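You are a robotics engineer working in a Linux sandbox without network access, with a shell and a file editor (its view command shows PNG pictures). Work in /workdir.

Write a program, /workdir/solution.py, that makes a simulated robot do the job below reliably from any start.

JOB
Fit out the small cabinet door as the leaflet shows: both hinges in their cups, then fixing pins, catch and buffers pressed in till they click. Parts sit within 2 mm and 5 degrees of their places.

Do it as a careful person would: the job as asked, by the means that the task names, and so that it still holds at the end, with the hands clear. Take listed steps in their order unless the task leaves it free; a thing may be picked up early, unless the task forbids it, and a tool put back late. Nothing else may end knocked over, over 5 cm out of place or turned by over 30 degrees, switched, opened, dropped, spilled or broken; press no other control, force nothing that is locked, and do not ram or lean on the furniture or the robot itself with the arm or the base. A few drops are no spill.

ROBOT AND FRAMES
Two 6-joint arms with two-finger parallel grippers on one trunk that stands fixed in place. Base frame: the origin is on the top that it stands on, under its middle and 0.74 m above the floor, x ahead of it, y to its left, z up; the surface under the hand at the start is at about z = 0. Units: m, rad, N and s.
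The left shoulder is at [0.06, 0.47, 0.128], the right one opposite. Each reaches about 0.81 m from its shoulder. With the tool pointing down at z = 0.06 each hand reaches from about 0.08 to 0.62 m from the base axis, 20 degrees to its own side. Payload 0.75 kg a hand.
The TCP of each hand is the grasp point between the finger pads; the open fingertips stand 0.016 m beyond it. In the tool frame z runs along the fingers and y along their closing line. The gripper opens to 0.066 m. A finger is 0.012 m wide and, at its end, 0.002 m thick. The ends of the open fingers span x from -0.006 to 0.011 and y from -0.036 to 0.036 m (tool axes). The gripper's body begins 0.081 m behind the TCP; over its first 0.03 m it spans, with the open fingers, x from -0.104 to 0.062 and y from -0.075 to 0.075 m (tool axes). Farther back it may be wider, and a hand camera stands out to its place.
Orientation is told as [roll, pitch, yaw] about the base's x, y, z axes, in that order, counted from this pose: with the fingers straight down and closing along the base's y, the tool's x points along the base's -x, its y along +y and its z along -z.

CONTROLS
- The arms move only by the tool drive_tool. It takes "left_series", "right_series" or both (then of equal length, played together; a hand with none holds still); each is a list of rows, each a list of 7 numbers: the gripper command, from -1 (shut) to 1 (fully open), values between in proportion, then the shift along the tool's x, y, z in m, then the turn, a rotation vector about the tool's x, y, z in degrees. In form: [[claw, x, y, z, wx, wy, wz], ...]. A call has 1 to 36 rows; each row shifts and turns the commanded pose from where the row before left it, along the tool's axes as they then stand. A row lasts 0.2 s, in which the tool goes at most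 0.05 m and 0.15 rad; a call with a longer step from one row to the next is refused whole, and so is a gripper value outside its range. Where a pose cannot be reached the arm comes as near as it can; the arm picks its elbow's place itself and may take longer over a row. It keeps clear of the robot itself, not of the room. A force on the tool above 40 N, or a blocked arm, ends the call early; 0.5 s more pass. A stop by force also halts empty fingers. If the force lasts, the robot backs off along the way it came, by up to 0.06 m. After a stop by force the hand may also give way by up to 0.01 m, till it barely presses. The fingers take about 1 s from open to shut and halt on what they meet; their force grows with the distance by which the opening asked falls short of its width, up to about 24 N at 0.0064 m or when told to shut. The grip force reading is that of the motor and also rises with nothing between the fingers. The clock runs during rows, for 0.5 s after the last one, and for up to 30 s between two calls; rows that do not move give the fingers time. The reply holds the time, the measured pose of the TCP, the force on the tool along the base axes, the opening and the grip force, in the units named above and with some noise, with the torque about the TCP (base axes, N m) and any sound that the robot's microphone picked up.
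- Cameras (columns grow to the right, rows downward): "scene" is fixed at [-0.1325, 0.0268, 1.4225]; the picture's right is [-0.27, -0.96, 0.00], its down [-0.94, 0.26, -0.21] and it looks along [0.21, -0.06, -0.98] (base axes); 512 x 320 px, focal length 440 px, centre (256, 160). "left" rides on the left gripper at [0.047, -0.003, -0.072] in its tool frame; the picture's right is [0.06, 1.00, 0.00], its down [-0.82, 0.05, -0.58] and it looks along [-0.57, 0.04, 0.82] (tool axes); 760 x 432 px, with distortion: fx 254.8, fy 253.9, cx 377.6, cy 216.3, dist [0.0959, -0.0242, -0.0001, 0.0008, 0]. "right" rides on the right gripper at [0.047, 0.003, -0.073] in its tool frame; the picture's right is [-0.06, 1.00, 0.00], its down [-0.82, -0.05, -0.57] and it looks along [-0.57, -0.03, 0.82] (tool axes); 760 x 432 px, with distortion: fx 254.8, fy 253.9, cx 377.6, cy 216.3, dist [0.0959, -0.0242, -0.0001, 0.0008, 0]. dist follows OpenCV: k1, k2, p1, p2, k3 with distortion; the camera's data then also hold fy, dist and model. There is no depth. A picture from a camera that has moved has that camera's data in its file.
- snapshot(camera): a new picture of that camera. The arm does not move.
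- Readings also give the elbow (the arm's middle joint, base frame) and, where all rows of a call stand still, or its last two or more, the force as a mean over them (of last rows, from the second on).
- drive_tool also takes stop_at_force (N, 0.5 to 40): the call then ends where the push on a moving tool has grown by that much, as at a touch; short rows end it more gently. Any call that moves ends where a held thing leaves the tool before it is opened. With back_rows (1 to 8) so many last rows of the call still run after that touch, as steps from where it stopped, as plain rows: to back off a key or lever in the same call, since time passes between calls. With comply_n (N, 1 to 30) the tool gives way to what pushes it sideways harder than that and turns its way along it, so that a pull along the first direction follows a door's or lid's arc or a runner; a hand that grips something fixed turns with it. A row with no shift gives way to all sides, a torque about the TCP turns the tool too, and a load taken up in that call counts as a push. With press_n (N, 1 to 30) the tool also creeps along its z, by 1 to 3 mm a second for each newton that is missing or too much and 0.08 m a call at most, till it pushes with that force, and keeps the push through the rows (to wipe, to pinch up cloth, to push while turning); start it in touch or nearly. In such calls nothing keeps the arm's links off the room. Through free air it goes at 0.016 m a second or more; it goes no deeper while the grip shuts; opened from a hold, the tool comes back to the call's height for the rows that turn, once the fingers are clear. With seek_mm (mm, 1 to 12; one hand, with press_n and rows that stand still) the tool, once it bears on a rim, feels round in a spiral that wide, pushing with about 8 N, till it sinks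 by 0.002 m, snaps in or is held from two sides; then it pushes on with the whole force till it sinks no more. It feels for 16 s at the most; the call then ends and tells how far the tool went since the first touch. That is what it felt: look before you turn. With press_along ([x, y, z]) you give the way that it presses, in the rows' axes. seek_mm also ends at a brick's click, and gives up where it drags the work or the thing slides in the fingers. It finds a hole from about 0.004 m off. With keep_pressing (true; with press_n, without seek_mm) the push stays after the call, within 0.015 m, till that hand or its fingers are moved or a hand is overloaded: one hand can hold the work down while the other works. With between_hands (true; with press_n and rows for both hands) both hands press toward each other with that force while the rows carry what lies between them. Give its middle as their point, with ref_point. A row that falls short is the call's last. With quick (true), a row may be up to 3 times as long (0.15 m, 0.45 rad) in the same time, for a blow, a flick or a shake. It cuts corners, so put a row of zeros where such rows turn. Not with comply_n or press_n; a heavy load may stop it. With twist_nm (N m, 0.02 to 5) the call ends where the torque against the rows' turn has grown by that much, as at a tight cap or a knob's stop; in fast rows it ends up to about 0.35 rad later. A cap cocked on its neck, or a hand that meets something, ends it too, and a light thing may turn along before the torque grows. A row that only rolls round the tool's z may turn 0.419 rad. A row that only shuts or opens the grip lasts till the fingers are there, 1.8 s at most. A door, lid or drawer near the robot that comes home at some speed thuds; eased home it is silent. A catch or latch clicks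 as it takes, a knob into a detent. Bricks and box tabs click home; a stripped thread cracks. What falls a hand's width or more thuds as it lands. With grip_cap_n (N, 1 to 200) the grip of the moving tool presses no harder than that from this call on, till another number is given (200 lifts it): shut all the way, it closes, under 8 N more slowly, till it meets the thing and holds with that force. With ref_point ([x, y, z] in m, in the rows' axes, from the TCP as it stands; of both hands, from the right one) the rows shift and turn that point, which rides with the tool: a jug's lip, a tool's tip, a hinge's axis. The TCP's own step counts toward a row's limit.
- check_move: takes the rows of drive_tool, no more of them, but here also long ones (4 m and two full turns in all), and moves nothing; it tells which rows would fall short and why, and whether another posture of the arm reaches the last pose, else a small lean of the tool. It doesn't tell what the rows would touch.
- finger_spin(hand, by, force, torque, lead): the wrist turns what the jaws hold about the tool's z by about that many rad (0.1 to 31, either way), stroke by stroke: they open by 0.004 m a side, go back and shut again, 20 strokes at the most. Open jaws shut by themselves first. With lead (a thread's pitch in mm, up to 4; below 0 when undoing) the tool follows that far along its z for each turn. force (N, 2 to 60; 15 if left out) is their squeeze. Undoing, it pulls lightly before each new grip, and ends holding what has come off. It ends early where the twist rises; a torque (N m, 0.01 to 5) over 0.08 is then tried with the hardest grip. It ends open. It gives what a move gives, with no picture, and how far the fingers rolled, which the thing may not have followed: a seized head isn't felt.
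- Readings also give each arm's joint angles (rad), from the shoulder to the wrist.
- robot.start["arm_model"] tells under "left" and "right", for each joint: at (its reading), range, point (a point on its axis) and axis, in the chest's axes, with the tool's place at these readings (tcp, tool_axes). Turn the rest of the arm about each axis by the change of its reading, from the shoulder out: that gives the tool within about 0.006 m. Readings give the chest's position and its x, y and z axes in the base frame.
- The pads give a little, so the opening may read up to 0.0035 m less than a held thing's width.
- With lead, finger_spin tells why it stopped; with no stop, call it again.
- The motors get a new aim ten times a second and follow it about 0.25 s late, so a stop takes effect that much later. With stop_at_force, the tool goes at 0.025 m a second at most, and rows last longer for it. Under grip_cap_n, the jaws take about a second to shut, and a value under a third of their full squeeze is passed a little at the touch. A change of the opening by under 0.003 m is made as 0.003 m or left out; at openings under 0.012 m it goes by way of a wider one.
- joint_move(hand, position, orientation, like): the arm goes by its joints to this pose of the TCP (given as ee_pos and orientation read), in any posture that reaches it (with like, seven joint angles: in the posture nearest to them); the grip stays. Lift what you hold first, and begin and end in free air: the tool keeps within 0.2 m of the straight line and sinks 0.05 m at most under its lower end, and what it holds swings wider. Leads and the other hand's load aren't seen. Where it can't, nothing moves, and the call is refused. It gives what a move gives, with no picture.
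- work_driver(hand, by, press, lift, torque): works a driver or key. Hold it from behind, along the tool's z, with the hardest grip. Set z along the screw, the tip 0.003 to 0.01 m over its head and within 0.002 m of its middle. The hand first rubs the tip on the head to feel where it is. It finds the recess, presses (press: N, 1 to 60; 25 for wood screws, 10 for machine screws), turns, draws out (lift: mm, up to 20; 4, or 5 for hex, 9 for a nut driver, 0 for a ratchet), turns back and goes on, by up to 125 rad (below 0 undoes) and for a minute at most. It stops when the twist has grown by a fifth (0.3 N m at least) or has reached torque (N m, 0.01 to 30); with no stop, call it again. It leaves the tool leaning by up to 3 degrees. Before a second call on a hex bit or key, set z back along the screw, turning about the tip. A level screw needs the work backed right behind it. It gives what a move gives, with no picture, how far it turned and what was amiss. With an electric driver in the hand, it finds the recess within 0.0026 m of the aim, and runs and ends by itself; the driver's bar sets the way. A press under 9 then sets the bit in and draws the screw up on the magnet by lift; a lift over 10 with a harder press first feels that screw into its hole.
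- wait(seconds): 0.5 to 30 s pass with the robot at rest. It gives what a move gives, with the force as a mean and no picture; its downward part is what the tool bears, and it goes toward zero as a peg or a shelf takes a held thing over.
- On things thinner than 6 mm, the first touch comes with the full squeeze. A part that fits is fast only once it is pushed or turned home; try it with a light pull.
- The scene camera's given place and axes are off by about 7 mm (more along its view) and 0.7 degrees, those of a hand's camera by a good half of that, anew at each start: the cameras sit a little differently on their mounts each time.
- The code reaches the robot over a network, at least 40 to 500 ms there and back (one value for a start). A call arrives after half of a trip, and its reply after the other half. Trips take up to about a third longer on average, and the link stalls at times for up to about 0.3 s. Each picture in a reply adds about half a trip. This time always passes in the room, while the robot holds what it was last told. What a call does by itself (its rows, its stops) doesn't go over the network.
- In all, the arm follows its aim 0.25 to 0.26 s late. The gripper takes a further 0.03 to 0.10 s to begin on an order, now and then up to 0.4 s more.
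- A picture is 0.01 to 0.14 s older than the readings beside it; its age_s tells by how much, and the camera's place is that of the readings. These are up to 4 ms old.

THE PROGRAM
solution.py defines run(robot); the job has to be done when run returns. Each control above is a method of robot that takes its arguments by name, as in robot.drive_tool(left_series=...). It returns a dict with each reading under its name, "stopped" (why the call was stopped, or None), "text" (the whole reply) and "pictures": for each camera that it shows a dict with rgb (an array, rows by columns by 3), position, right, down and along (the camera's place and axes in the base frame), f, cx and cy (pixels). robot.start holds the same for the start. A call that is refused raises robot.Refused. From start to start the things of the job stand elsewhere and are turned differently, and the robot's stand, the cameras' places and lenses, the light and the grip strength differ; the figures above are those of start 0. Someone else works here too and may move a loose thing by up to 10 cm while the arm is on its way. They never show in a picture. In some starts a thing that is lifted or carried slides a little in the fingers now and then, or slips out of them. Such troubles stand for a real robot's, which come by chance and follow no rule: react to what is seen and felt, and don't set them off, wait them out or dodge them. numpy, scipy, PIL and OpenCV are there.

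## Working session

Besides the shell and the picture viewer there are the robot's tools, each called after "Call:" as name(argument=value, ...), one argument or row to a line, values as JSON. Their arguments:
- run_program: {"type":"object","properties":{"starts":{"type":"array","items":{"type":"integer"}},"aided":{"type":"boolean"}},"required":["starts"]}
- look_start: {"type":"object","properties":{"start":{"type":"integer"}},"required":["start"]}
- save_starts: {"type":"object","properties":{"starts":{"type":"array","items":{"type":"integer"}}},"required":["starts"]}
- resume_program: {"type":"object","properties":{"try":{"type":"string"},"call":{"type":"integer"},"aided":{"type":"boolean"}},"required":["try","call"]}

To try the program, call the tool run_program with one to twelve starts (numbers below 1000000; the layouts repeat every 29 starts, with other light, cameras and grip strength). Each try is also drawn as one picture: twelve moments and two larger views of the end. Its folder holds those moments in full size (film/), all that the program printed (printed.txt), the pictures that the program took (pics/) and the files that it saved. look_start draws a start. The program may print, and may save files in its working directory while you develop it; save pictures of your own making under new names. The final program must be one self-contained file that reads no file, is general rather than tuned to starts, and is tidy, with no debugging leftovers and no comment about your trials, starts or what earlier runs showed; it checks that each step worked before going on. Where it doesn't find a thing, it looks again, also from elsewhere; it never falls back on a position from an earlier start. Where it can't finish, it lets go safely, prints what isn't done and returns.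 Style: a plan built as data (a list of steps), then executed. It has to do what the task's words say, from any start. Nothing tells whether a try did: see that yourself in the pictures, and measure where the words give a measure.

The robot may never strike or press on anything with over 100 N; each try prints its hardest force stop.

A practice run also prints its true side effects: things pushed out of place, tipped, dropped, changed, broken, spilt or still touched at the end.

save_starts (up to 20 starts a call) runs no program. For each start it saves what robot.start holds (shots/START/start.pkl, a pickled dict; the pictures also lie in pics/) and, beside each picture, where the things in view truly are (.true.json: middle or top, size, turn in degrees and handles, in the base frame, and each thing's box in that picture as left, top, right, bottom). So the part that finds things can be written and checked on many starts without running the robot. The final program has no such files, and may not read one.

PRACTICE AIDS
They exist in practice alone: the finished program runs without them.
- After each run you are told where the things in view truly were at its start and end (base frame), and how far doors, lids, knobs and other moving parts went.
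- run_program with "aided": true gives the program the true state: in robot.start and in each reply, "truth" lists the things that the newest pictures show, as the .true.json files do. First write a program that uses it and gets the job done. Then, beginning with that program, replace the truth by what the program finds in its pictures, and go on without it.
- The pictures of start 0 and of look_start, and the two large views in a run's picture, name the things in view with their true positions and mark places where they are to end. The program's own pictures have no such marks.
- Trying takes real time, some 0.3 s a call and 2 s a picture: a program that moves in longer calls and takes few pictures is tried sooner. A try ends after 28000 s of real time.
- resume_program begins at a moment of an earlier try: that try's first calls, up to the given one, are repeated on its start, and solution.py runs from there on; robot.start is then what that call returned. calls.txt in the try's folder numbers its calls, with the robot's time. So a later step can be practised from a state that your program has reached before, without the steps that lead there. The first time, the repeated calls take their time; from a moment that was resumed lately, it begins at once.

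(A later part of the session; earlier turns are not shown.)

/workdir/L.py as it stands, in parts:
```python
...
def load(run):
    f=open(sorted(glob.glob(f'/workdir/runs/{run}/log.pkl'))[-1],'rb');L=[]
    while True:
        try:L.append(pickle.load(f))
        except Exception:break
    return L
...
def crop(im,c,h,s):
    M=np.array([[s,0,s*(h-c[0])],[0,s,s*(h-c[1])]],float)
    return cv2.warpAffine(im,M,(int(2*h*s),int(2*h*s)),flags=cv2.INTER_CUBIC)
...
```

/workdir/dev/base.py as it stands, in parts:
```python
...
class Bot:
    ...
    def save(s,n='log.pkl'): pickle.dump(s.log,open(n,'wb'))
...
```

```bash
cd /workdir && sed -n 1560,1982p solution.py
```

```text
    def close_view(self, part, unlike=None, back=0.0):
        """A look at a part, past what stands around it: from above or, given another view, from well beside that."""
        def wish(arm, axes, ray):
            handy = 1 - 0.2 * np.linalg.norm(arm.pose[:3, 3] - place) - 0.02 * np.linalg.norm(axes - arm.pose[:3, :3])
            sight = place - np.outer(np.linspace(0.012, 0.06, 13), ray)
            handy *= ramp(max(self.bench.from_low(sight, [part]).min(), 0), -0.0005, 0.006)
            if unlike is None:
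                return handy * ray[2] ** 4
            apart = np.arccos(np.clip(ray @ unit(place - unlike.pose[:3, 3]), -1, 1))
            return handy * ramp(apart, 10 * DEG, 35 * DEG) * ray[2] ** 2

        place = part.place
        for distance in (0.125, 0.165, 0.215):
            view = self.look_at(place, distance + back + 1.2 * part.kind.radius, wish, self.arms)
            if view:
                return view
        raise Trouble("no camera gets near enough")

    def inspect(self, part):
        """Look closely for a loose part where it was last seen, and around there; gives it as it lies now."""
        bench, kind = self.bench, part.kind
        for back in (0, 0.095, 0):
            view = self.close_view(part, back=back)
            found = [other for other in self.parts_in([(view, part.place)], 0.16)
                     if other.match > 0.5 or np.linalg.norm(other.place - part.place) < 0.03]
            unmoved = fit_part([view], kind, part.pose, leeway(1.5, 1, 3, 5), 6)
            if bench.level(part.place) and unmoved.match > 0.7:
                found = distinct(best_first([*found, replace(unmoved, match=0.9 * unmoved.match)]))
            seen = min((other for other in found if other.kind is kind), default=None,
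                       key=lambda other: np.linalg.norm(other.place - part.place))
            bench.forget(part)
            bench.loose = distinct([other for other in found if other is seen or other.match > 0.7]
                                   + bench.loose + found)
            if seen and not back and np.linalg.norm(seen.place - part.place) < 0.03:
                return self.measure(seen, view)
            if seen is None and back:
                break
            part = seen or part
        raise Trouble(f"the {kind.name} is not where it was seen")

    def measure(self, part, view):
        """Fix a loose part's pose; where it may lean or be tipped, that takes a second view."""
        kind, views = part.kind, [view]
        level = self.bench.level(part.place)
        if not level or part.match < 0.75 or kind is HINGE:
            views.append(self.close_view(part, unlike=view))
            under, yaw = part.place * [1, 1, 0] + UP * level, bearing(part.pose[:3, 1]) - np.pi / 2
            turns = (0, np.pi) if part.match < 0.75 and kind is not HINGE else (0,)
            guesses = [part.pose] + [kind.lying(under, yaw + turn, rest) for rest in kind.rests for turn in turns]
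            fits = [fit_part(views, kind, guess, leeway(3, 4, 15, 8), 7) for guess in guesses]
            seen = max(fits, key=lambda fit: fit.match * kind.odds(kind.righted(fit.pose)))
            part.pose, part.match = kind.righted(seen.pose), seen.match
        flat = levelled(part, level)
        if flat is not None:
            seen = fit_part(views, kind, flat, leeway(2, 0.1, 0.3, 6), 3)
            part.pose, part.match = seen.pose, seen.match
        if part.match < 0.35:
            self.bench.forget(part)
            raise Trouble(f"what looked like a {kind.name} is none")
        return part


# ---------------------------------------------------------------- the work

FINGERTIP = np.array([3, 0, 16]) * MM
FLANGE_MIDDLE = np.array([-11, 0, 2.5]) * MM
HARDEST_PUSH = 35
ATTEMPTS = 12


@dataclass(eq=False)
class Step:
    name: str
    kind: Kind
    seat: np.ndarray        # in the door's axes
    force: float            # how hard it is pushed at first, N
    through: "Step" = None  # the hinge that a pin goes through
    part: Part = None       # what has been set into its hole
    heard: int = 0          # the clicks that had been heard before that
    presses: int = 0
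    attempts: int = 0
    done: bool = False


def make_plan():
    """The leaflet's steps, in its order."""
    hinges = [Step(f"hinge {n + 1}", HINGE, frame(cup), 7) for n, cup in enumerate(CUPS)]
    pins = [Step(f"fixing pin {n + 1}", PIN, frame(hole + UP * 0.0025), 26, hinges[n // 2])
            for n, hole in enumerate(PIN_HOLES)]
    catch = Step("catch", CATCH, frame(np.mean(CATCH_HOLES, axis=0)), 32)
    buffers = [Step(f"buffer {n + 1}", BUFFER, frame(hole), 28) for n, hole in enumerate(BUFFER_HOLES)]
    return [*hinges, *pins, catch, *buffers]


class Hands(Eyes):
    """Takes parts up and puts them down."""

    def __init__(self, robot):
        super().__init__(robot)
        self.snags = []         # places at which a part could not be taken

    def snags_at(self, part):
        return sum(np.linalg.norm(place - part.place) < 0.015 for place in self.snags)

    def lower(self, arm, goal, pace=0.004, firm=5.0, within=0.001):
        """Go down to a pose with care, unless something bears the hand; gives how far over it that has ended."""
        for _ in range(4):
            arm.slide(goal, pace, stop_at_force=22)
            self.check_grip(arm)
            if arm.pose[2, 3] - goal[2, 3] < within or arm.force[2] > firm:
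                break
        return arm.pose[2, 3] - goal[2, 3]

    def rise(self, arm, height=0.03):
        goal = shifted(arm.pose, UP * height)
        arm.slide(goal, 0.008)
        if goal[2, 3] - arm.pose[2, 3] > 0.006:
            arm.slide(goal)
        self.check_grip(arm)

    def check_grip(self, arm):
        """Where the held part has gone from the fingers, it is to be looked for under them."""
        if arm.held and arm.width < 0.002:
            kind, place, arm.held = arm.held.kind, arm.pose[:3, 3] * [1, 1, 0], None
            self.bench.loose.append(Part(kind, kind.lying(place + UP * self.bench.level(place), 0), 1.0))
            raise Trouble(f"the {kind.name} slipped out of the fingers")

    def pick(self, part, holds, anyhow=False):
        """Take a part in the first of the holds that an arm gets to; gives that arm, if there is one."""
        skipped = 3 * self.snags_at(part) % max(len(holds), 1)
        for hold in holds[skipped:] + holds[:skipped]:
            if self.travel(hold.arm, shifted(hold.tool(part), UP * HOVER), hold.opening, hold.tool(part)):
                break
        else:
            return None
        self.snags.append(part.place)
        arm = hold.arm
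        doubt = leeway(1, 0.7, 1, 3) if self.bench.level(part.place) else leeway(2.5, 1, 2, 5)
        seen = fit_part([self.look(arm)], part.kind, part.pose, doubt, 8)
        if seen.match < 0.3:
            raise Trouble(f"the {part.kind.name} has moved")
        part.pose = seen.pose
        tool = hold.tool(part)
        for pause, stop, within in ((HOVER - 0.006, 0.004, 1.0 * MM), (0.003, 0.0, 0.8 * MM)):
            arm.settle(shifted(tool, UP * pause), within=within, tries=3)
            if self.lower(arm, shifted(tool, UP * stop), within=0.0015) > (0.0045 if anyhow else 0.0025):
                raise Trouble(f"something keeps the fingers from the {part.kind.name}")
        if arm.force[2] > 5:
            arm.slide(shifted(arm.pose, UP * 0.0008))
        if not arm.open_to(0):
            arm.open_to(0)
        width = hold.grip.width * MM
        if not (0.003 if anyhow else width - 0.004) < arm.width < width + 0.002:
            raise Trouble(f"the fingers did not close on the {part.kind.name} as they should")
        arm.held = hold.held(part)
        arm.held.pose = arm.grasp = shifted(arm.held.pose, (inverse(arm.pose) @ tool)[:3, 3] * [1, 0, 1])
        self.bench.forget(part)
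        self.snags = [place for place in self.snags if np.linalg.norm(place - part.place) > 0.03]
        self.rise(arm)
        return arm

    def drag(self, part):
        """Draw a part that cannot be gripped into the open, with the fingertips on its back."""
        self.snags.append(part.place)
        for _, arm, tool in self.planner.draggings(part)[:40]:
            if self.travel(arm, shifted(tool, UP * HOVER), self.planner.straddle(arm, tool, part), tool):
                break
        else:
            raise Trouble(f"no hand gets at the {part.kind.name}")
        shift = self.planner.way_out(part)
        for aside in np.outer((0, 0.0012, 0.0024), unit(shift)):
            arm.settle(shifted(tool, aside + UP * 0.012), FINGERTIP, tries=4)
            if self.lower(arm, shifted(tool, aside + UP * 0.0025), within=0.0015) < 0.0022:
                break
        else:
            raise Trouble(f"something keeps the fingers from the {part.kind.name}")
        tool = shifted(tool, aside)
        arm.settle(shifted(tool, UP * 0.0025), FINGERTIP, within=0.8 * MM, tries=3)
        for depth in np.arange(0.002, 0.009, 0.0012):
            self.lower(arm, shifted(tool, -UP * depth), 0.002)
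            if arm.force[2] > 5:
                break
        arm.slide(shifted(arm.pose, shift), 0.003, stop_at_force=22)
        arm.ease_off()
        self.rise(arm)
        part.pose = shifted(part.pose, shift)
        return part

    def look_in_hand(self, arm):
        """See where the hand is over the door, and how the part sits in its fingers, in which it may have slid."""
        self.check_grip(arm)
        view, kind = self.look(arm), arm.held.kind
        tool = view.pose @ inverse(view.mount)
        doubt = np.kron(np.eye(2), tool[:3, :3]) @ np.diag([2 * MM, 0.8 * MM, 2 * MM, 1 * DEG, 3 * DEG, 1 * DEG])
        seen = fit_part([view], kind, tool @ arm.grasp, doubt, 8)
        if seen.match > 0.25:
            arm.held.pose = inverse(tool) @ seen.pose

    def let_go(self, arm):
        """Open a little; gives the part as it was left."""
        arm.ease_off()
        part = Part(arm.held.kind, arm.pose @ arm.held.pose, 1.0)
        arm.held = None
        arm.open_to(arm.width + 0.001 + 2 * RELEASE_GAP)
        return part

    def touch_down(self, arm, tool):
        """Lower the held part from a pose onto what is under it; gives how far over the level face it rests."""
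        part = Part(arm.held.kind, tool @ arm.held.pose)
        tool = shifted(tool, UP * (self.bench.level(part.place) - part.bottom))
        if self.lower(arm, tool) < 0.001 or arm.force[2] < 5:
            self.lower(arm, shifted(tool, -UP * 0.004), 0.002, firm=4)
        return arm.pose[2, 3] - tool[2, 3]

    def lay_down(self, arm, spots):
        """Lay the held part on the door, in the best of the spots that the arm gets to and finds free."""
        for last in (False, False, True):
            for _, spot in self.planner.placings(arm, arm.held, arm.width, spots)[:12]:
                tool = spot @ inverse(arm.held.pose)
                if self.travel(arm, shifted(tool, UP * HOVER), then=tool):
                    break
            else:
                raise Trouble(f"the {arm.held.kind.name} cannot be laid on the door")
            self.look_in_hand(arm)
            if self.touch_down(arm, tool) < 0.006 or last:
                break
            self.rise(arm)
            spots = [(score, other) for score, other in spots if np.linalg.norm((other - spot)[:2, 3]) > 0.035]
        return self.leave(arm)

    def leave(self, arm):
        part = self.let_go(arm)
        self.bench.loose.append(part)
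        self.rise(arm)
        return part

    def recover(self):
        """Get each hand empty and out of the way."""
        def back_off(arm):
            if not arm.held and arm.opening == 0 and arm.width > 0.002:
                arm.open_to(arm.width + 2 * RELEASE_GAP)
            if arm.pose[2, 3] < 0.07:
                self.rise(arm)

        def lay_aside(arm):
            if arm.held:
                self.lay_down(arm, self.planner.spots(arm.held, []))

        def set_down(arm):
            if arm.held:
                self.touch_down(arm, arm.pose)
                self.leave(arm)

        for remedy, arm in itertools.product((self.check_grip, back_off, lay_aside, set_down, self.park), self.arms):
            try:
                remedy(arm)
            except SETBACKS as trouble:
                print(trouble)


class Fitter(Hands):
    """Carries out the steps."""

    @property
    def clicks(self):
        return sum(arm.clicks for arm in self.arms)

    def find(self, kind):
        """The clearest loose part of this kind; one that is on the door already counts for more."""
        if not any(part.kind is kind and self.snags_at(part) < 3 for part in self.bench.loose):
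            self.survey()
        parts = [part for part in self.bench.loose if part.kind is kind]
        if not parts:
            raise Trouble(f"no loose {kind.name} is to be seen")
        return self.inspect(max(parts, key=lambda part: part.match * (1.6 if self.bench.level(part.place) else 1)
                                - 0.2 * self.snags_at(part)))

    def stage(self, part, fitting_holds):
        """Move a part onto the door, turned so that a hand can take it to fit it; from a tight place, into the open."""
        if self.snags_at(part) % 3 == 2:
            return self.drag(part)
        spots, options = self.planner.spots(part, fitting_holds), [(0, None)]
        for score, hold in self.planner.fetchings(part)[:80]:
            handy = 0.3
            if score > max(option[0] for option in options):
                ways = self.planner.placings(hold.arm, hold.held(part), hold.grip.width * MM, spots, [part])
                handy = min(ways[0][0], 1) ** 0.5 if ways else 0
            options.append((score * handy, hold))
        arm = self.pick(part, [hold for _, hold in ranked(options)], anyhow=True)
        return self.lay_down(arm, spots) if arm else self.drag(part)

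    def insert(self, arm, seat):
        """Set the held part into its hole as far as it goes freely, and let go."""
        kind = arm.held.kind

        def tool(height):
            return shifted(goal, UP * height) @ inverse(arm.held.pose)

        for _, goal in self.planner.seatings(arm, arm.held, seat, arm.width)[:8]:
            if self.travel(arm, tool(kind.depth + 0.012), then=tool(0)):
                break
        else:
            raise Trouble(f"the {kind.name} cannot be brought to its place")
        for attempt in range(6):
            aim = 0.0013 * heading(attempt * np.pi / 2) * (attempt > 1)
            for height in (0.004, 0.003):
                self.look_in_hand(arm)
                arm.settle(shifted(tool(kind.depth + height), aim), carry(arm.held.pose, -UP * kind.depth))
            end = max(kind.proud, stop_height(tool(0), goal))
            if all(self.lower(arm, shifted(tool(height), aim), 0.002, firm=9, within=0.0015)
                   < min(0.003, 0.45 * (kind.depth - height)) for height in (max(end, kind.depth - 0.006), end)):
                self.let_go(arm)
                self.rise(arm)
                return Part(kind, goal)
            arm.slide(tool(kind.depth + 0.006), 0.004)
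        raise Trouble(f"the {kind.name} does not find its hole")

    def set_in(self, step):
        """Find a part for the step, lay it right for the hand if need be, and set it into its hole."""
        seat = self.bench.door @ step.seat
        for part in self.bench.loose:
            if part.kind is step.kind and np.linalg.norm(part.place - seat[:3, 3]) < 0.035:
                stands, seen = self.seen_in_hole(Part(step.kind, seat))
                if stands:
                    self.bench.forget(part)
                    return Part(step.kind, seat)
                if seen.match > 0.6:
                    part.pose = seen.pose
        part = self.find(step.kind)
        holds = self.planner.fitting_holds(part, seat)
        for _ in range(4):
            if arm := self.pick(part, [hold for _, hold in self.planner.direct_holds(part, holds)]):
                return self.insert(arm, seat)
            part = self.inspect(self.stage(part, holds))
        raise Trouble(f"the {step.kind.name} does not come to lie right")

    def press(self, part, force):
        """Push a part home with the shut fingertips; gives how far it still stands out."""
        top = carry(part.pose, FLANGE_MIDDLE if part.kind is HINGE else UP * part.kind.top)
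        for _, arm, tool in self.planner.pressings(top + UP * part.kind.proud)[:20]:
            if self.travel(arm, shifted(tool, UP * 0.025), 0.0, tool):
                break
        else:
            raise Trouble(f"no hand gets over the {part.kind.name}")
        self.look(arm)
        arm.slide(shifted(tool, UP * 0.009))
        self.look(arm)
        for _ in range(3):
            if arm.settle(shifted(tool, UP * 0.005), FINGERTIP) < 0.0013:
                break
        clicks = arm.clicks
        self.lower(arm, shifted(tool, -UP * 0.001), 0.002, within=0.003)
        fingertip = carry(inverse(tool), top + UP * part.kind.proud)
        reached = arm.push(fingertip, force if arm.clicks == clicks else 0)
        self.rise(arm)
        return reached[2] - top[2]

    def seen_in_hole(self, part):
        """Look from above, and if need be from aside too, whether a part stands in its hole; and how it is seen."""
        kind, views = part.kind, []
        doubt = leeway(1.5, 1 + kind.proud / MM / 2, 2, 3)
        for needed in (0.65, 0.42):
            views.append(self.close_view(part, *views))
            seen = fit_part(views, kind, shifted(part.pose, UP * kind.proud / 2), doubt, 6)
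            off = twist_between(part.pose, seen.pose)
            if kind is not HINGE and (astray := fit_beside(views, part)).match > seen.match + 0.1:
                seen = astray
            elif seen.match > needed and np.hypot(*off[:2]) < 0.003 and (kind is not HINGE or abs(off[5]) < 4 * DEG):
                return True, seen
        return False, seen

    def check(self, step, felt=True):
        """Where a step's part is not both felt and seen in its hole, it counts as loose again."""
        stands, seen = self.seen_in_hole(step.part)
        if not (felt and stands):
            self.bench.forget(step.part)
            self.bench.loose.append(replace(seen, match=1.0))
            step.part, step.done = None, False
            raise Trouble(f"the {seen.kind.name} does not stand in its hole")

    def fit(self, step, plan):
        """Carry out one step, or what is left of it."""
        if step.part is None:
            if step.through and not any(other.done and other.through is step.through for other in plan):
                self.check(step.through)
            step.part, step.heard, step.presses = self.set_in(step), self.clicks, 0
            self.bench.fitted.append(step.part)
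        growth = 1 if step.kind is HINGE else 4
        left = self.press(step.part, min(step.force + growth * step.presses, HARDEST_PUSH))
        step.presses += 1
        if step.kind is HINGE or self.clicks == step.heard:
            self.check(step, felt=left > -0.005)
            if left > 0.003 or step.kind is not HINGE and (step.presses < 4 or left > 0.0015):
                raise Trouble(f"the {step.kind.name} has not gone home")
            if step.kind is not HINGE:
                print(f"{step.name}: it is as deep as it should be, but no click was heard")
        step.done = True

    def work_through(self, plan):
        """Do the first step that is still open, over and over, till all are done or one has failed too often."""
        for _ in range(ATTEMPTS * len(plan)):
            step = next((step for step in plan if not step.done), None)
            if step is None or step.attempts == ATTEMPTS:
                return
            step.attempts += 1
            try:
                self.fit(step, plan)
            except SETBACKS as trouble:
                print(f"{step.name}: {trouble}")
                self.recover()


def run(robot):
    fitter, plan = Fitter(robot), make_plan()
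    try:
        fitter.calibrate()
        fitter.survey()
        fitter.work_through(plan)
    except SETBACKS as trouble:
        print(trouble)
    fitter.recover()
    undone = [step.name for step in plan if not step.done]
    print("Not done: " + ", ".join(undone) if undone else "The door is fitted out.")
```

View /workdir/runs/043_start87019/film.png

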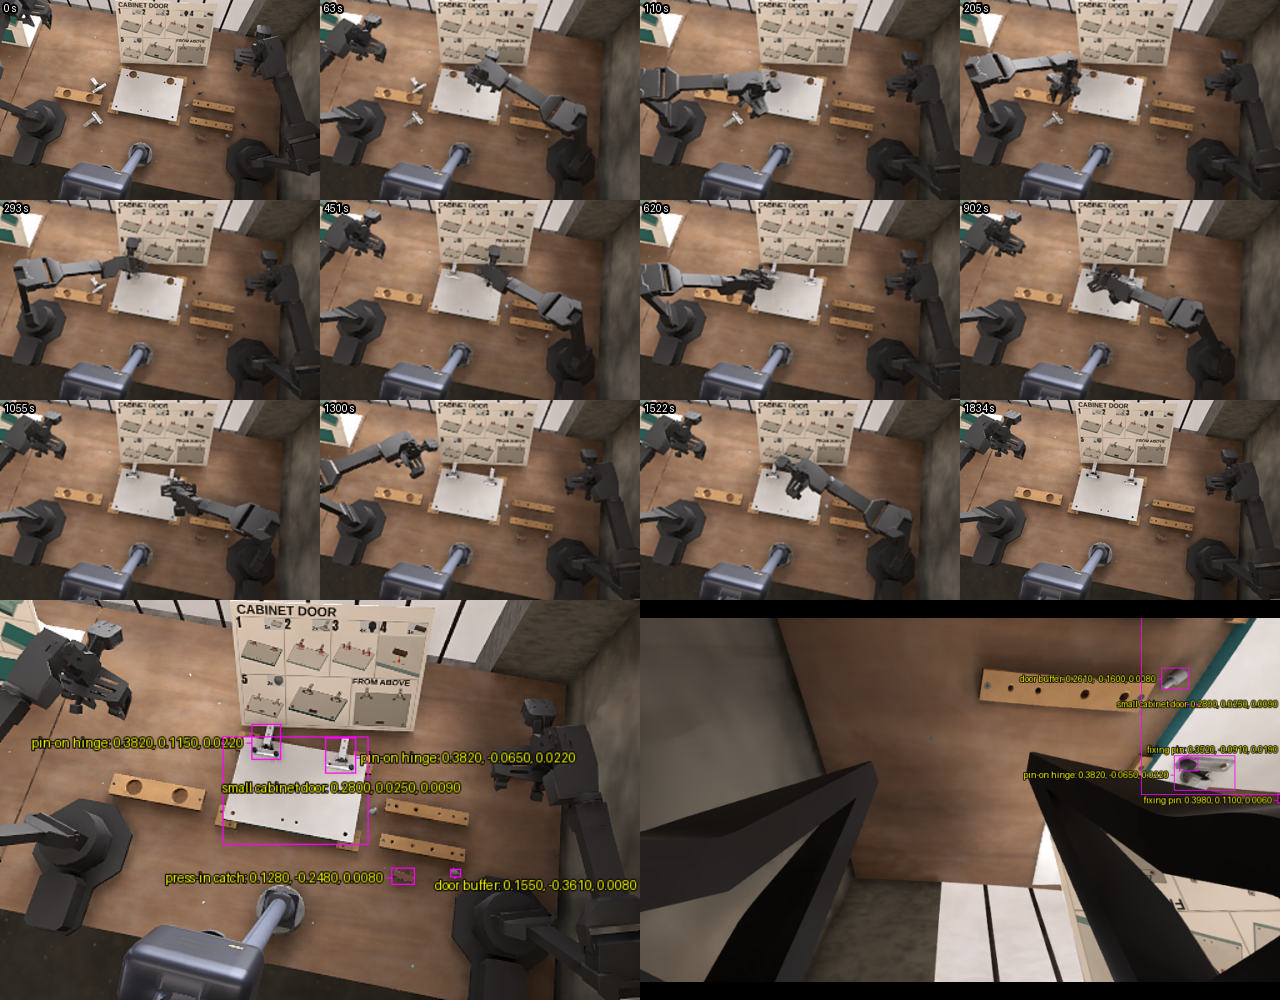

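```bash
cd /workdir && cat an50.py | head -40; for s in 87001 87006 87012 87021 87022 87026; do echo $s $(ls runs/043_start$s/pics | sort -n | tail -1) $(cat runs/043_start$s/printed.txt | tr '\n' '|'); done; ls runs/043_start87001/film
```

```text
"""crops of hinge 1 with its pins and of both buffers, from the last hand pictures that show them"""
import sys,glob,json,numpy as np
from PIL import Image,ImageDraw
def proj(c,p):
    d=np.array(p)-c['position']; z=d@c['along']; x=d@c['right']/z; y=d@c['down']/z; r=x*x+y*y
    g=1+r*(c['dist'][0]+r*c['dist'][1]); return np.array([x*g*c['f']+c['cx'],y*g*c['fy']+c['cy']]),z
rows=[]
for run in sys.argv[1:]:
    pics=sorted(glob.glob(f'runs/{run}/pics/*_[lr]*.json'),key=lambda f:int(f.split('/')[-1].split('_')[0]))
    row=Image.new('RGB',(1280,200))
    for k,(name,p,n0) in enumerate([('hinge 1',(0.36,0.115,0.02),0.72),('hinge 1',(0.36,0.115,0.02),0.85),('buffer 2',(0.192,-0.105,0.02),0.95)]):
        best=None
        for f in pics[int(n0*len(pics)):]:
            c=json.load(open(f)); px,z=proj(c,p)
            if z>0.03 and 90<px[0]<670 and 45<px[1]<260:
                s=z+ (0.1 if abs(px[0]-378)<140 and px[1]>190 else 0)
                if best is None or s<best[0]: best=(s,f,px)
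        if best:
            _,f,px=best; im=Image.open(f[:-4]+'png').crop((px[0]-106,px[1]-50,px[0]+106,px[1]+50)).resize((424,200),Image.LANCZOS)
            ImageDraw.Draw(im).text((3,3),f"{run} {name} {f.split('/')[-1][:-5]}",fill=(255,255,0)); row.paste(im,(426*k,0))
    rows.append(row)
m=Image.new('RGB',(1280,200*len(rows)))
for i,r in enumerate(rows): m.paste(r,(0,200*i))
m.save('v/m.png')
87001 889_right.png The door is fitted out.|
87006 886_right.png The door is fitted out.|
87012 936_right.png The door is fitted out.|
87021 924_right.png The door is fitted out.|
87022 988_right.png The door is fitted out.|
87026 929_right.png The door is fitted out.|
00_0s.png
01_45s.png
02_86s.png
03_128s.png
04_217s.png
05_312s.png
06_388s.png
07_536s.png
08_740s.png
09_911s.png
10_1065s.png
11_1185s.png
```

```bash
cd /workdir && head -5 runs/043_start87019/calls.txt | cut -c1-300; wc -l runs/043_start87019/calls.txt; cat verify.py | head -50; cat brief.sh
```

```text
1 1.7 s drive_tool
2 3.0 s drive_tool
3 5.5 s drive_tool
4 5.7 s snapshot
5 6.2 s snapshot
1269 runs/043_start87019/calls.txt
"""verify.py '023_*': last true pose seen of what stands at each seat (aided runs)"""
from L import *
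import sys
seats=[('pin-on hinge',101.5,90),('pin-on hinge',101.5,-90)]+[('fixing pin',71.6,y) for y in(116,64,-64,-116)]+[('press-in catch',-81.6,0),('door buffer',-87.6,130),('door buffer',-87.6,-130)]
for r in sorted(glob.glob('runs/'+sys.argv[1])):
    L=load(r[5:]); last={}; d=None
    for n,kw,o in L:
        for t in o.get('truth') or []:
            if t['name']=='small cabinet door': d=t['centre']
        for t in o.get('truth') or []:
            for i,(k,x,y) in enumerate(seats):
                if d and t['name']==k and np.hypot(t['centre'][0]-d[0]-x/1000,t['centre'][1]-d[1]-y/1000)<0.004: last[i]=t
    print(r[5:],' '.join('%d/%d'%(round(last[i]['centre'][2]*1000),last[i]['tilt']) if i in last else '-' for i in range(9)))
#!/bin/sh
# brief.sh run first last
awk -v a=$2 -v b=$3 '$1>=a && $1<=b' runs/$1/trace.txt | grep "inspect\|found\|!! fit\|INJECT\|survey\|loose\|seen_in_hole ->\|pick ->\|drag\|measure ->" | grep -v "!! inspect\|hinge@" | sed 's/  */ /g; s/ zx\[\([^]]*\)\]/ [\1]/g' | cut -c1-${4:-170}
```

```bash
cd /workdir && python3 an50.py 043_start87001 043_start87006 043_start87012 043_start87021 043_start87022 043_start87026 && cp v/m.png v/m50.png
```

```text
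(no output)
```

View /workdir/v/m50.png

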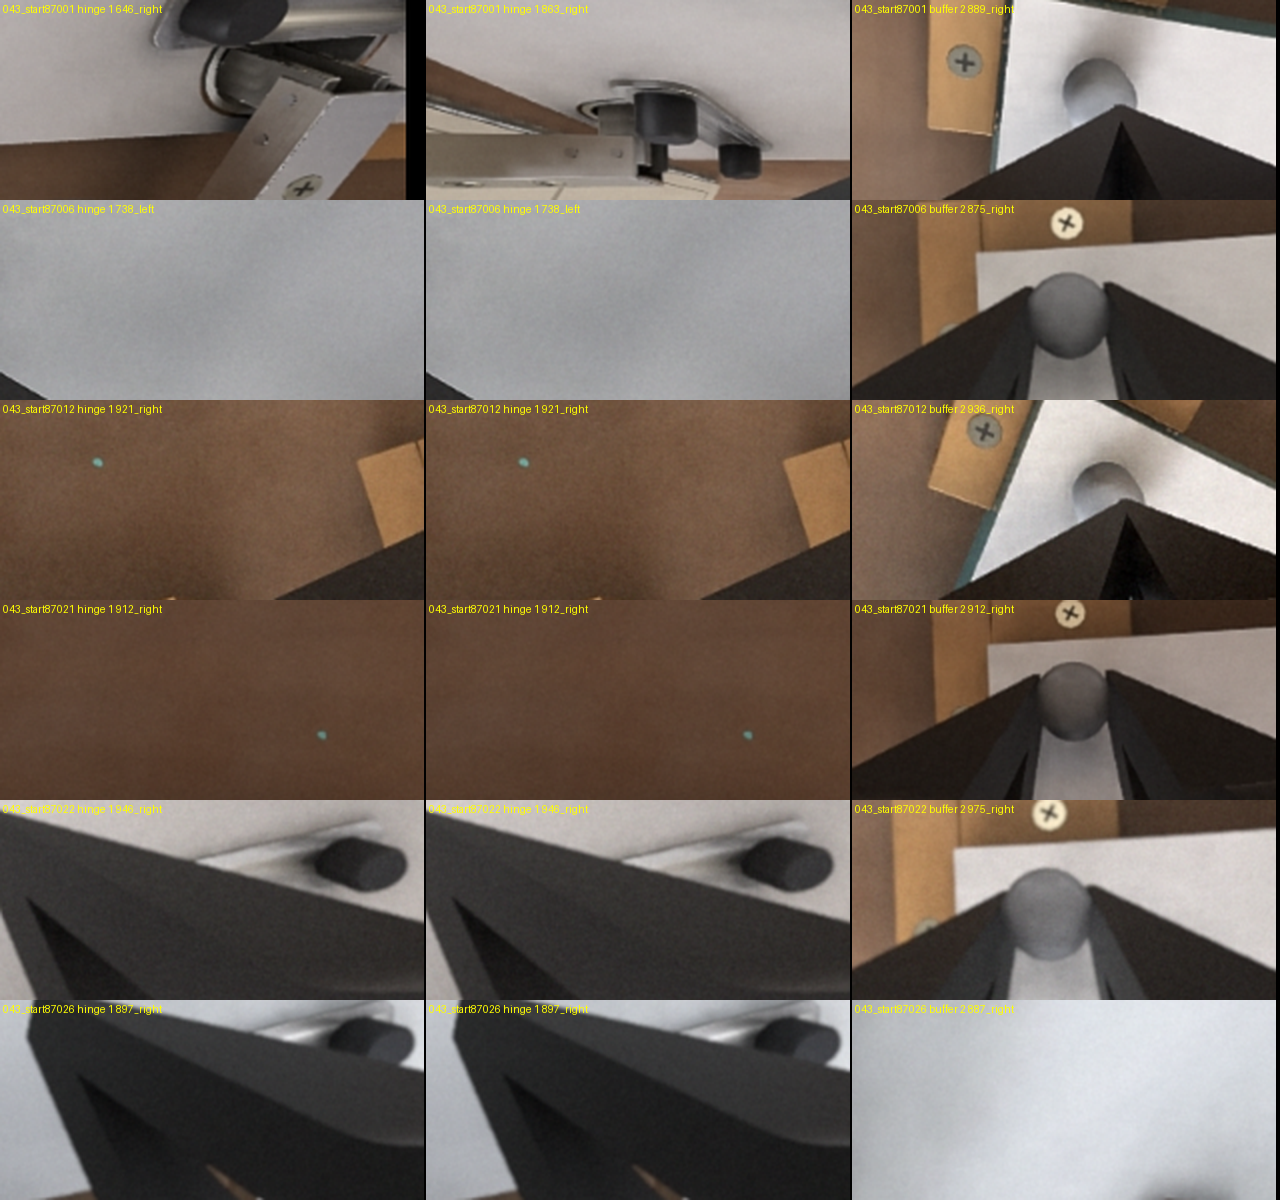

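```bash
cd /workdir && ls shots | tr '\n' ' '; echo; ls shots/6 shots/6/* | head -20; python3 - <<'E'
import json,glob
for s in (1,6,12,21,22,26,19):
    for f in glob.glob(f'shots/{s}/**/*scene*.true.json',recursive=True):
        T=json.load(open(f))
        T=T if isinstance(T,list) else T.get('things',T)
        print(s,[ (t['centre'],t.get('turn')) for t in T if 'door' in t['name'] and 'cabinet' in t['name']])
E
```

```text
0 1 10 11 12 13 14 15 16 17 18 19 2 29 2900 290000 290001 290002 290003 290004 290005 290006 290007 290008 290009 290010 290011 290012 290013 290014 290015 290016 290017 290018 290019 2901 2902 2903 2904 2905 2906 2907 2908 2909 2910 2911 2912 2913 2914 2915 2916 2917 2918 2919 3 30 31 32 33 34 35 36 37 38 39 4 40 41 42 43 44 45 46 47 48 5 6 7 8 9 
shots/6/start.pkl

shots/6:
pics
start.pkl

shots/6/pics:
000_left.json
000_left.png
000_left.true.json
000_right.json
000_right.png
000_right.true.json
000_scene.json
000_scene.png
000_scene.true.json
1 [([0.544, 0.131, 0.133], None)]
6 [([0.28, 0.025, 0.009], None), ([0.539, -0.033, 0.133], None)]
12 []
19 [([0.28, 0.025, 0.009], None), ([0.545, -0.002, 0.133], None)]
```

```bash
cd /workdir && cat > an62.py <<'E'
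"""crops of hinge 1's pins from hand pictures taken after both were pressed"""
import sys,glob,json,numpy as np
from PIL import Image,ImageDraw
def proj(c,p):
    d=np.array(p)-c['position']; z=d@c['along']; x=d@c['right']/z; y=d@c['down']/z; r=x*x+y*y
    g=1+r*(c['dist'][0]+r*c['dist'][1]); return np.array([x*g*c['f']+c['cx'],y*g*c['fy']+c['cy']]),z if r<2.2 else -1,np.linalg.norm(d)
rows=[]
for run in sys.argv[1:]:
    pics=sorted(glob.glob(f'runs/{run}/pics/*_[lr]*.json'),key=lambda f:int(f.split('/')[-1].split('_')[0]))
    row=Image.new('RGB',(1280,200)); C=[]
    for f in pics[int(0.60*len(pics)):]:
        c=json.load(open(f)); px,z,d=proj(c,(0.352,0.115,0.024))
        if z>0.03 and 60<px[0]<700 and 30<px[1]<400 and not (px[1]>190 and abs(px[0]-378)<60+(px[1]-190)*1.6): C.append((d,f,px,z))
    C.sort(key=lambda t:t[0]); S=[]
    for t in C:
        n=int(t[1].split('/')[-1].split('_')[0])
        if all(abs(n-m)>14 for m,_ in S): S.append((n,t))
    for k,(n,(d,f,px,z)) in enumerate(S[:4]):
        w=np.clip(254*0.06/z,40,150)
        im=Image.open(f[:-4]+'png').crop((px[0]-w,px[1]-w*.625,px[0]+w,px[1]+w*.625)).resize((320,200),Image.LANCZOS)
        ImageDraw.Draw(im).text((3,3),f"{run[9:]} {f.split('/')[-1][:-5]}",fill=(255,0,0)); row.paste(im,(320*k,0))
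    rows.append(row)
m=Image.new('RGB',(1280,200*len(rows)))
for i,r in enumerate(rows): m.paste(r,(0,200*i))
m.save('v/m62.png')
E
python3 an62.py 043_start87001 043_start87006 043_start87012 043_start87021 043_start87022 043_start87026
```

```text
(no output)
```

View /workdir/v/m62.png

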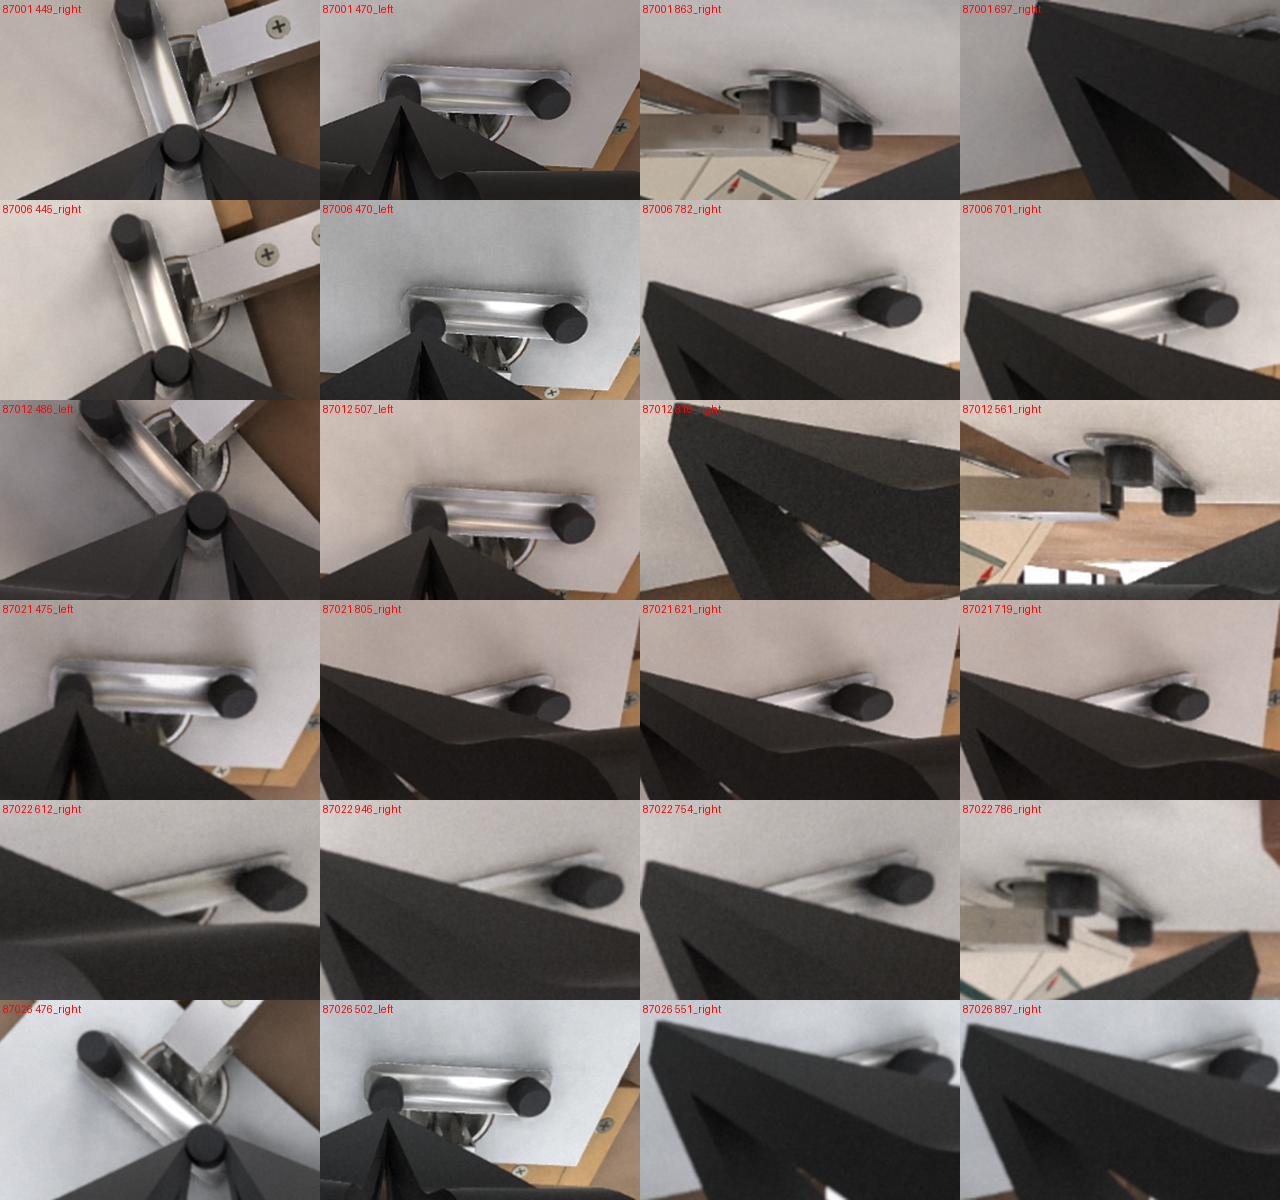

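```bash
cd /workdir && cat > an63.py <<'E'
import sys,glob,json,numpy as np
from PIL import Image,ImageDraw
def proj(c,p):
    d=np.array(p)-c['position']; z=d@c['along']; x=d@c['right']/z; y=d@c['down']/z; r=x*x+y*y
    g=1+r*(c['dist'][0]+r*c['dist'][1]); return np.array([x*g*c['f']+c['cx'],y*g*c['fy']+c['cy']]),z if r<2.2 else -1,np.linalg.norm(d)
run=sys.argv[1]; p=list(map(float,sys.argv[2:5])); a,b=map(int,sys.argv[5:7]); step=int(sys.argv[7]) if len(sys.argv)>7 else 1
num=lambda f:int(f.split('/')[-1].split('_')[0])
T=[]
for f in sorted(glob.glob(f'runs/{run}/pics/*_[lr]*.json'),key=num):
    if not a<=num(f)<=b: continue
    c=json.load(open(f)); px,z,d=proj(c,p)
    if z>0.03 and 30<px[0]<730 and 10<px[1]<400:
        w=np.clip(254*0.06/z,40,150)
        im=Image.open(f[:-4]+'png').crop((px[0]-w,px[1]-w*.78,px[0]+w,px[1]+w*.78)).resize((256,200),Image.LANCZOS)
        ImageDraw.Draw(im).text((3,3),f.split('/')[-1][:-5],fill=(255,0,0)); T.append(im)
print(len(T)); T=T[::step][:25]; m=Image.new('RGB',(1280,200*((len(T)+4)//5)))
for i,t in enumerate(T): m.paste(t,(256*(i%5),200*(i//5)))
m.save('v/m63.png')
E
python3 an63.py 043_start87019 0.385 0.112 0.01 300 420; ls runs/043_start87019/pics/*.png | sed 's/.*\///' | sort -n | awk -F_ '$1>300' | tr '\n' ' ' | cut -c1-2500
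```

```text
11
309_right.png 311_right.png 329_right.png 335_left.png 340_right.png 343_right.png 349_right.png 355_left.png 361_right.png 365_right.png 369_right.png 378_right.png 388_right.png 395_left.png 410_left.png 413_left.png 416_left.png 420_left.png 423_left.png 428_left.png 433_right.png 436_right.png 441_right.png 449_right.png 460_right.png 467_left.png 476_left.png 485_left.png 501_left.png 503_left.png 527_right.png 530_right.png 534_right.png 543_right.png 553_right.png 558_right.png 570_right.png 578_right.png 595_left.png 597_left.png 618_left.png 624_right.png 627_right.png 631_right.png 642_right.png 652_right.png 656_right.png 667_right.png 675_right.png 689_right.png 691_right.png 702_right.png 705_right.png 710_right.png 714_right.png 719_left.png 722_left.png 725_left.png 728_left.png 731_left.png 734_left.png 737_left.png 740_left.png 743_left.png 746_left.png 751_right.png 754_right.png 757_right.png 760_right.png 764_right.png 767_right.png 770_right.png 773_right.png 776_right.png 779_right.png 782_right.png 785_right.png 790_left.png 793_left.png 796_left.png 799_left.png 802_left.png 805_left.png 808_left.png 811_left.png 814_left.png 818_left.png 821_left.png 826_right.png 829_right.png 832_right.png 835_right.png 838_right.png 841_right.png 844_right.png 847_right.png 850_right.png 853_right.png 856_right.png 859_right.png 862_right.png 867_left.png 870_left.png 873_left.png 877_left.png 880_left.png 883_left.png 886_left.png 889_left.png 892_left.png 895_left.png 898_left.png 903_right.png 906_right.png 909_right.png 912_right.png 915_right.png 918_right.png 921_right.png 924_right.png 927_right.png 930_right.png 933_right.png 937_right.png 940_right.png 945_left.png 948_left.png 951_left.png 954_left.png 957_left.png 960_left.png 963_left.png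 966_left.png 969_left.png 972_left.png 977_right.png 980_right.png 983_right.png 986_right.png 989_right.png 992_right.png 996_right.png 999_right.png 1002_right.png 1005_right.png 1008_right.png 1011_right.png 1016_left.png 1019_left.png 1022_left.png 1025_left.png 1028_left.png 1031_left.png 1034_left.png 1037_left.png 1040_left.png 1043_left.png 1046_left.png 1051_right.png 1054_right.png 1057_right.png 1060_right.png 1063_right.png 1066_right.png 1070_right.png 1073_right.png 1076_right.png 1079_right.png 1082_right.png 1085_right.png 1088_right.png 1093_right.png 1096_right.png 1101_left.png 1104_left.png 1107_left.png 1110_left.png 1113_left.png 1116_left.png 1119_left.png 1122_left.png 1125_l
```

View /workdir/v/m63.png

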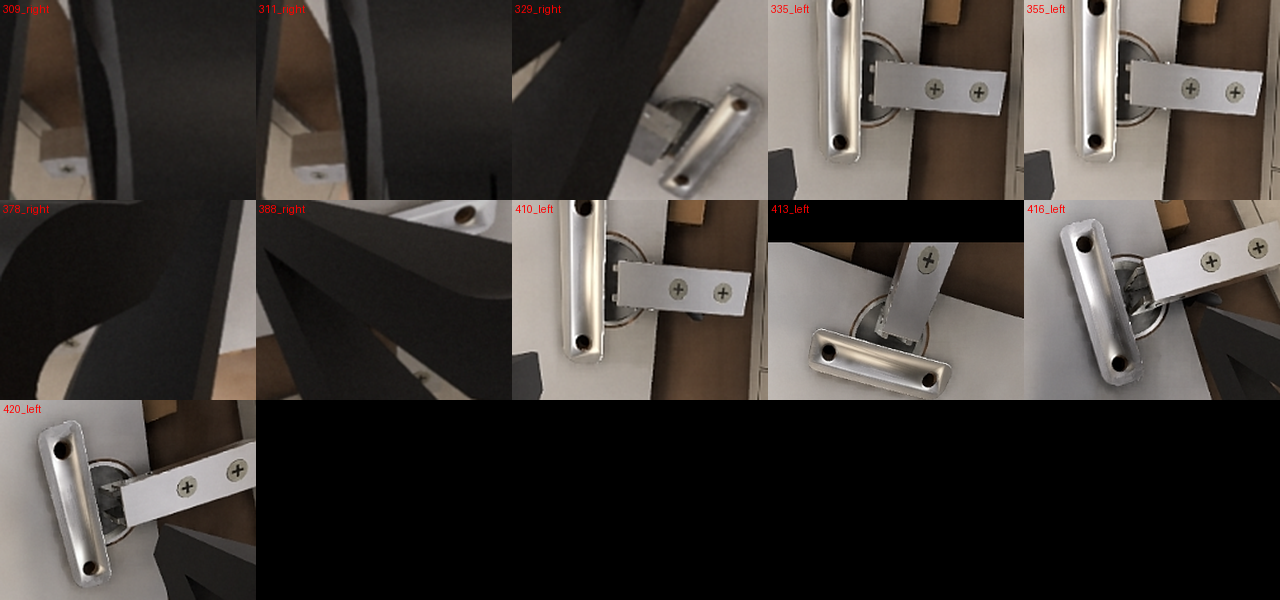

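```bash
cd /workdir && sed -n 378,425p runs/043_start87019/calls.txt | tr '\n' ';'; echo; sed -n 343,404p solution.py
```

```text
378 658.6 s check_move;379 660.3 s drive_tool;380 660.5 s snapshot;381 661.4 s check_move;382 666.0 s drive_tool;383 666.5 s check_move;384 670.4 s drive_tool;385 670.7 s snapshot;386 671.4 s check_move;387 675.1 s drive_tool;388 675.5 s check_move;389 677.5 s drive_tool;390 677.8 s snapshot;391 678.8 s check_move;392 683.8 s drive_tool;393 684.1 s snapshot;394 687.2 s drive_tool;395 687.5 s check_move;396 691.5 s drive_tool;397 691.8 s snapshot;398 693.4 s drive_tool;399 695.0 s drive_tool;400 696.0 s drive_tool;401 697.4 s drive_tool;402 698.9 s drive_tool;403 699.3 s check_move;404 703.6 s drive_tool;405 703.8 s snapshot;406 706.3 s drive_tool;407 708.3 s drive_tool;408 710.4 s drive_tool;409 711.6 s drive_tool;410 712.8 s drive_tool;411 714.3 s drive_tool;412 716.0 s drive_tool;413 716.6 s check_move;414 720.8 s drive_tool;415 722.4 s drive_tool;416 722.7 s snapshot;417 723.8 s check_move;418 727.8 s drive_tool;419 729.3 s drive_tool;420 729.6 s check_move;421 734.7 s drive_tool;422 734.9 s snapshot;423 736.5 s drive_tool;424 738.0 s drive_tool;425 739.4 s drive_tool;
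        """Take the tool to a true pose along a straight line."""
        start = self.pose
        twist = twist_between(start, goal)
        count = int(max(np.linalg.norm(twist[:3]) / pace, np.linalg.norm(twist[3:]) / 0.08)) + 1
        path = [self.joints_at(nudged(start, twist * (k + 1) / count)) for k in range(count)]
        return self.follow(path, **options)

    def settle(self, goal, point=(0, 0, 0.012), within=0.6 * MM, tries=8):
        """Correct in free air till a point of the tool is where the goal pose puts it.

        The joints move in small jerks, so each correction uses as few of them as it can.
        Gives the distance that is left.
        """
        def miss(change):
            pose = self.drift @ self.true_pose(self.q + change)
            return np.r_[(carry(pose, point) - carry(goal, point)) * [1, 1, 0.7],
                         0.025 * twist_between(goal, pose)[3:]]

        for attempt in range(tries + 1):
            error, slope = gradient(miss, 6)
            left = np.linalg.norm(error)
            if left < within * (1 + attempt / tries / 2) or attempt == tries:
                return left
            options = []
            for chosen in list(itertools.product((0, 1), repeat=6))[1:]:
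                change = -np.linalg.lstsq(slope * chosen, error, rcond=None)[0] * chosen
                change = np.sign(change) * np.maximum(np.abs(change), 0.7 * JERK)
                scatter = np.sum((slope * chosen * JERK) ** 2)
                options.append((np.sum((error + slope @ change) ** 2) + 0.6 * scatter, change))
            change = min(options, key=lambda option: option[0])[1]
            steps = 2 + int(np.abs(change).max() / 0.04)
            self.follow([self.q + change * min(k + 1, steps) / steps for k in range(steps + 1)])

    def slope_at(self, point):
        """How a point of the tool shifts and turns with each joint."""
        tip = self.pose @ frame(point)
        return gradient(lambda d: twist_between(tip, self.drift @ self.true_pose(self.q + d) @ frame(point)), 6)[1]

    def push(self, point, most):
        """Push straight down with a point of the tool, harder step by step, till a click or that force.

        Each joint is commanded ahead by what it yields, so the point does not wander. Gives where it got to.
        """
        start, clicks = carry(self.pose, point), self.clicks
        command = self.command_for(self.q, self.play)
        for _ in range(22):
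            moved, slope = carry(self.pose, point) - start, self.slope_at(point)
            change = np.linalg.solve(slope, np.r_[-0.6 * moved[:2], np.zeros(4)]) - 3.0 * GIVE * slope[2]
            done = self.drive(np.linspace(command, command + change, 3))
            command = command + change
            if not done or self.clicks > clicks or self.force[2] > most or moved[2] < -0.016:
                break
        reached, self.play = carry(self.pose, point), np.zeros(6)
        if done:
            self.drive(np.linspace(command, self.command_for(self.q, 0), 4))
        return reached

    def ease_off(self):
        """Take back a downward push without lifting the tool."""
        for _ in range(2):
            if self.force[2] > 3.5:
                self.drive(np.linspace(self.q, self.q + (self.force[2] - 2) * GIVE * self.slope_at(np.zeros(3))[2], 3))
```

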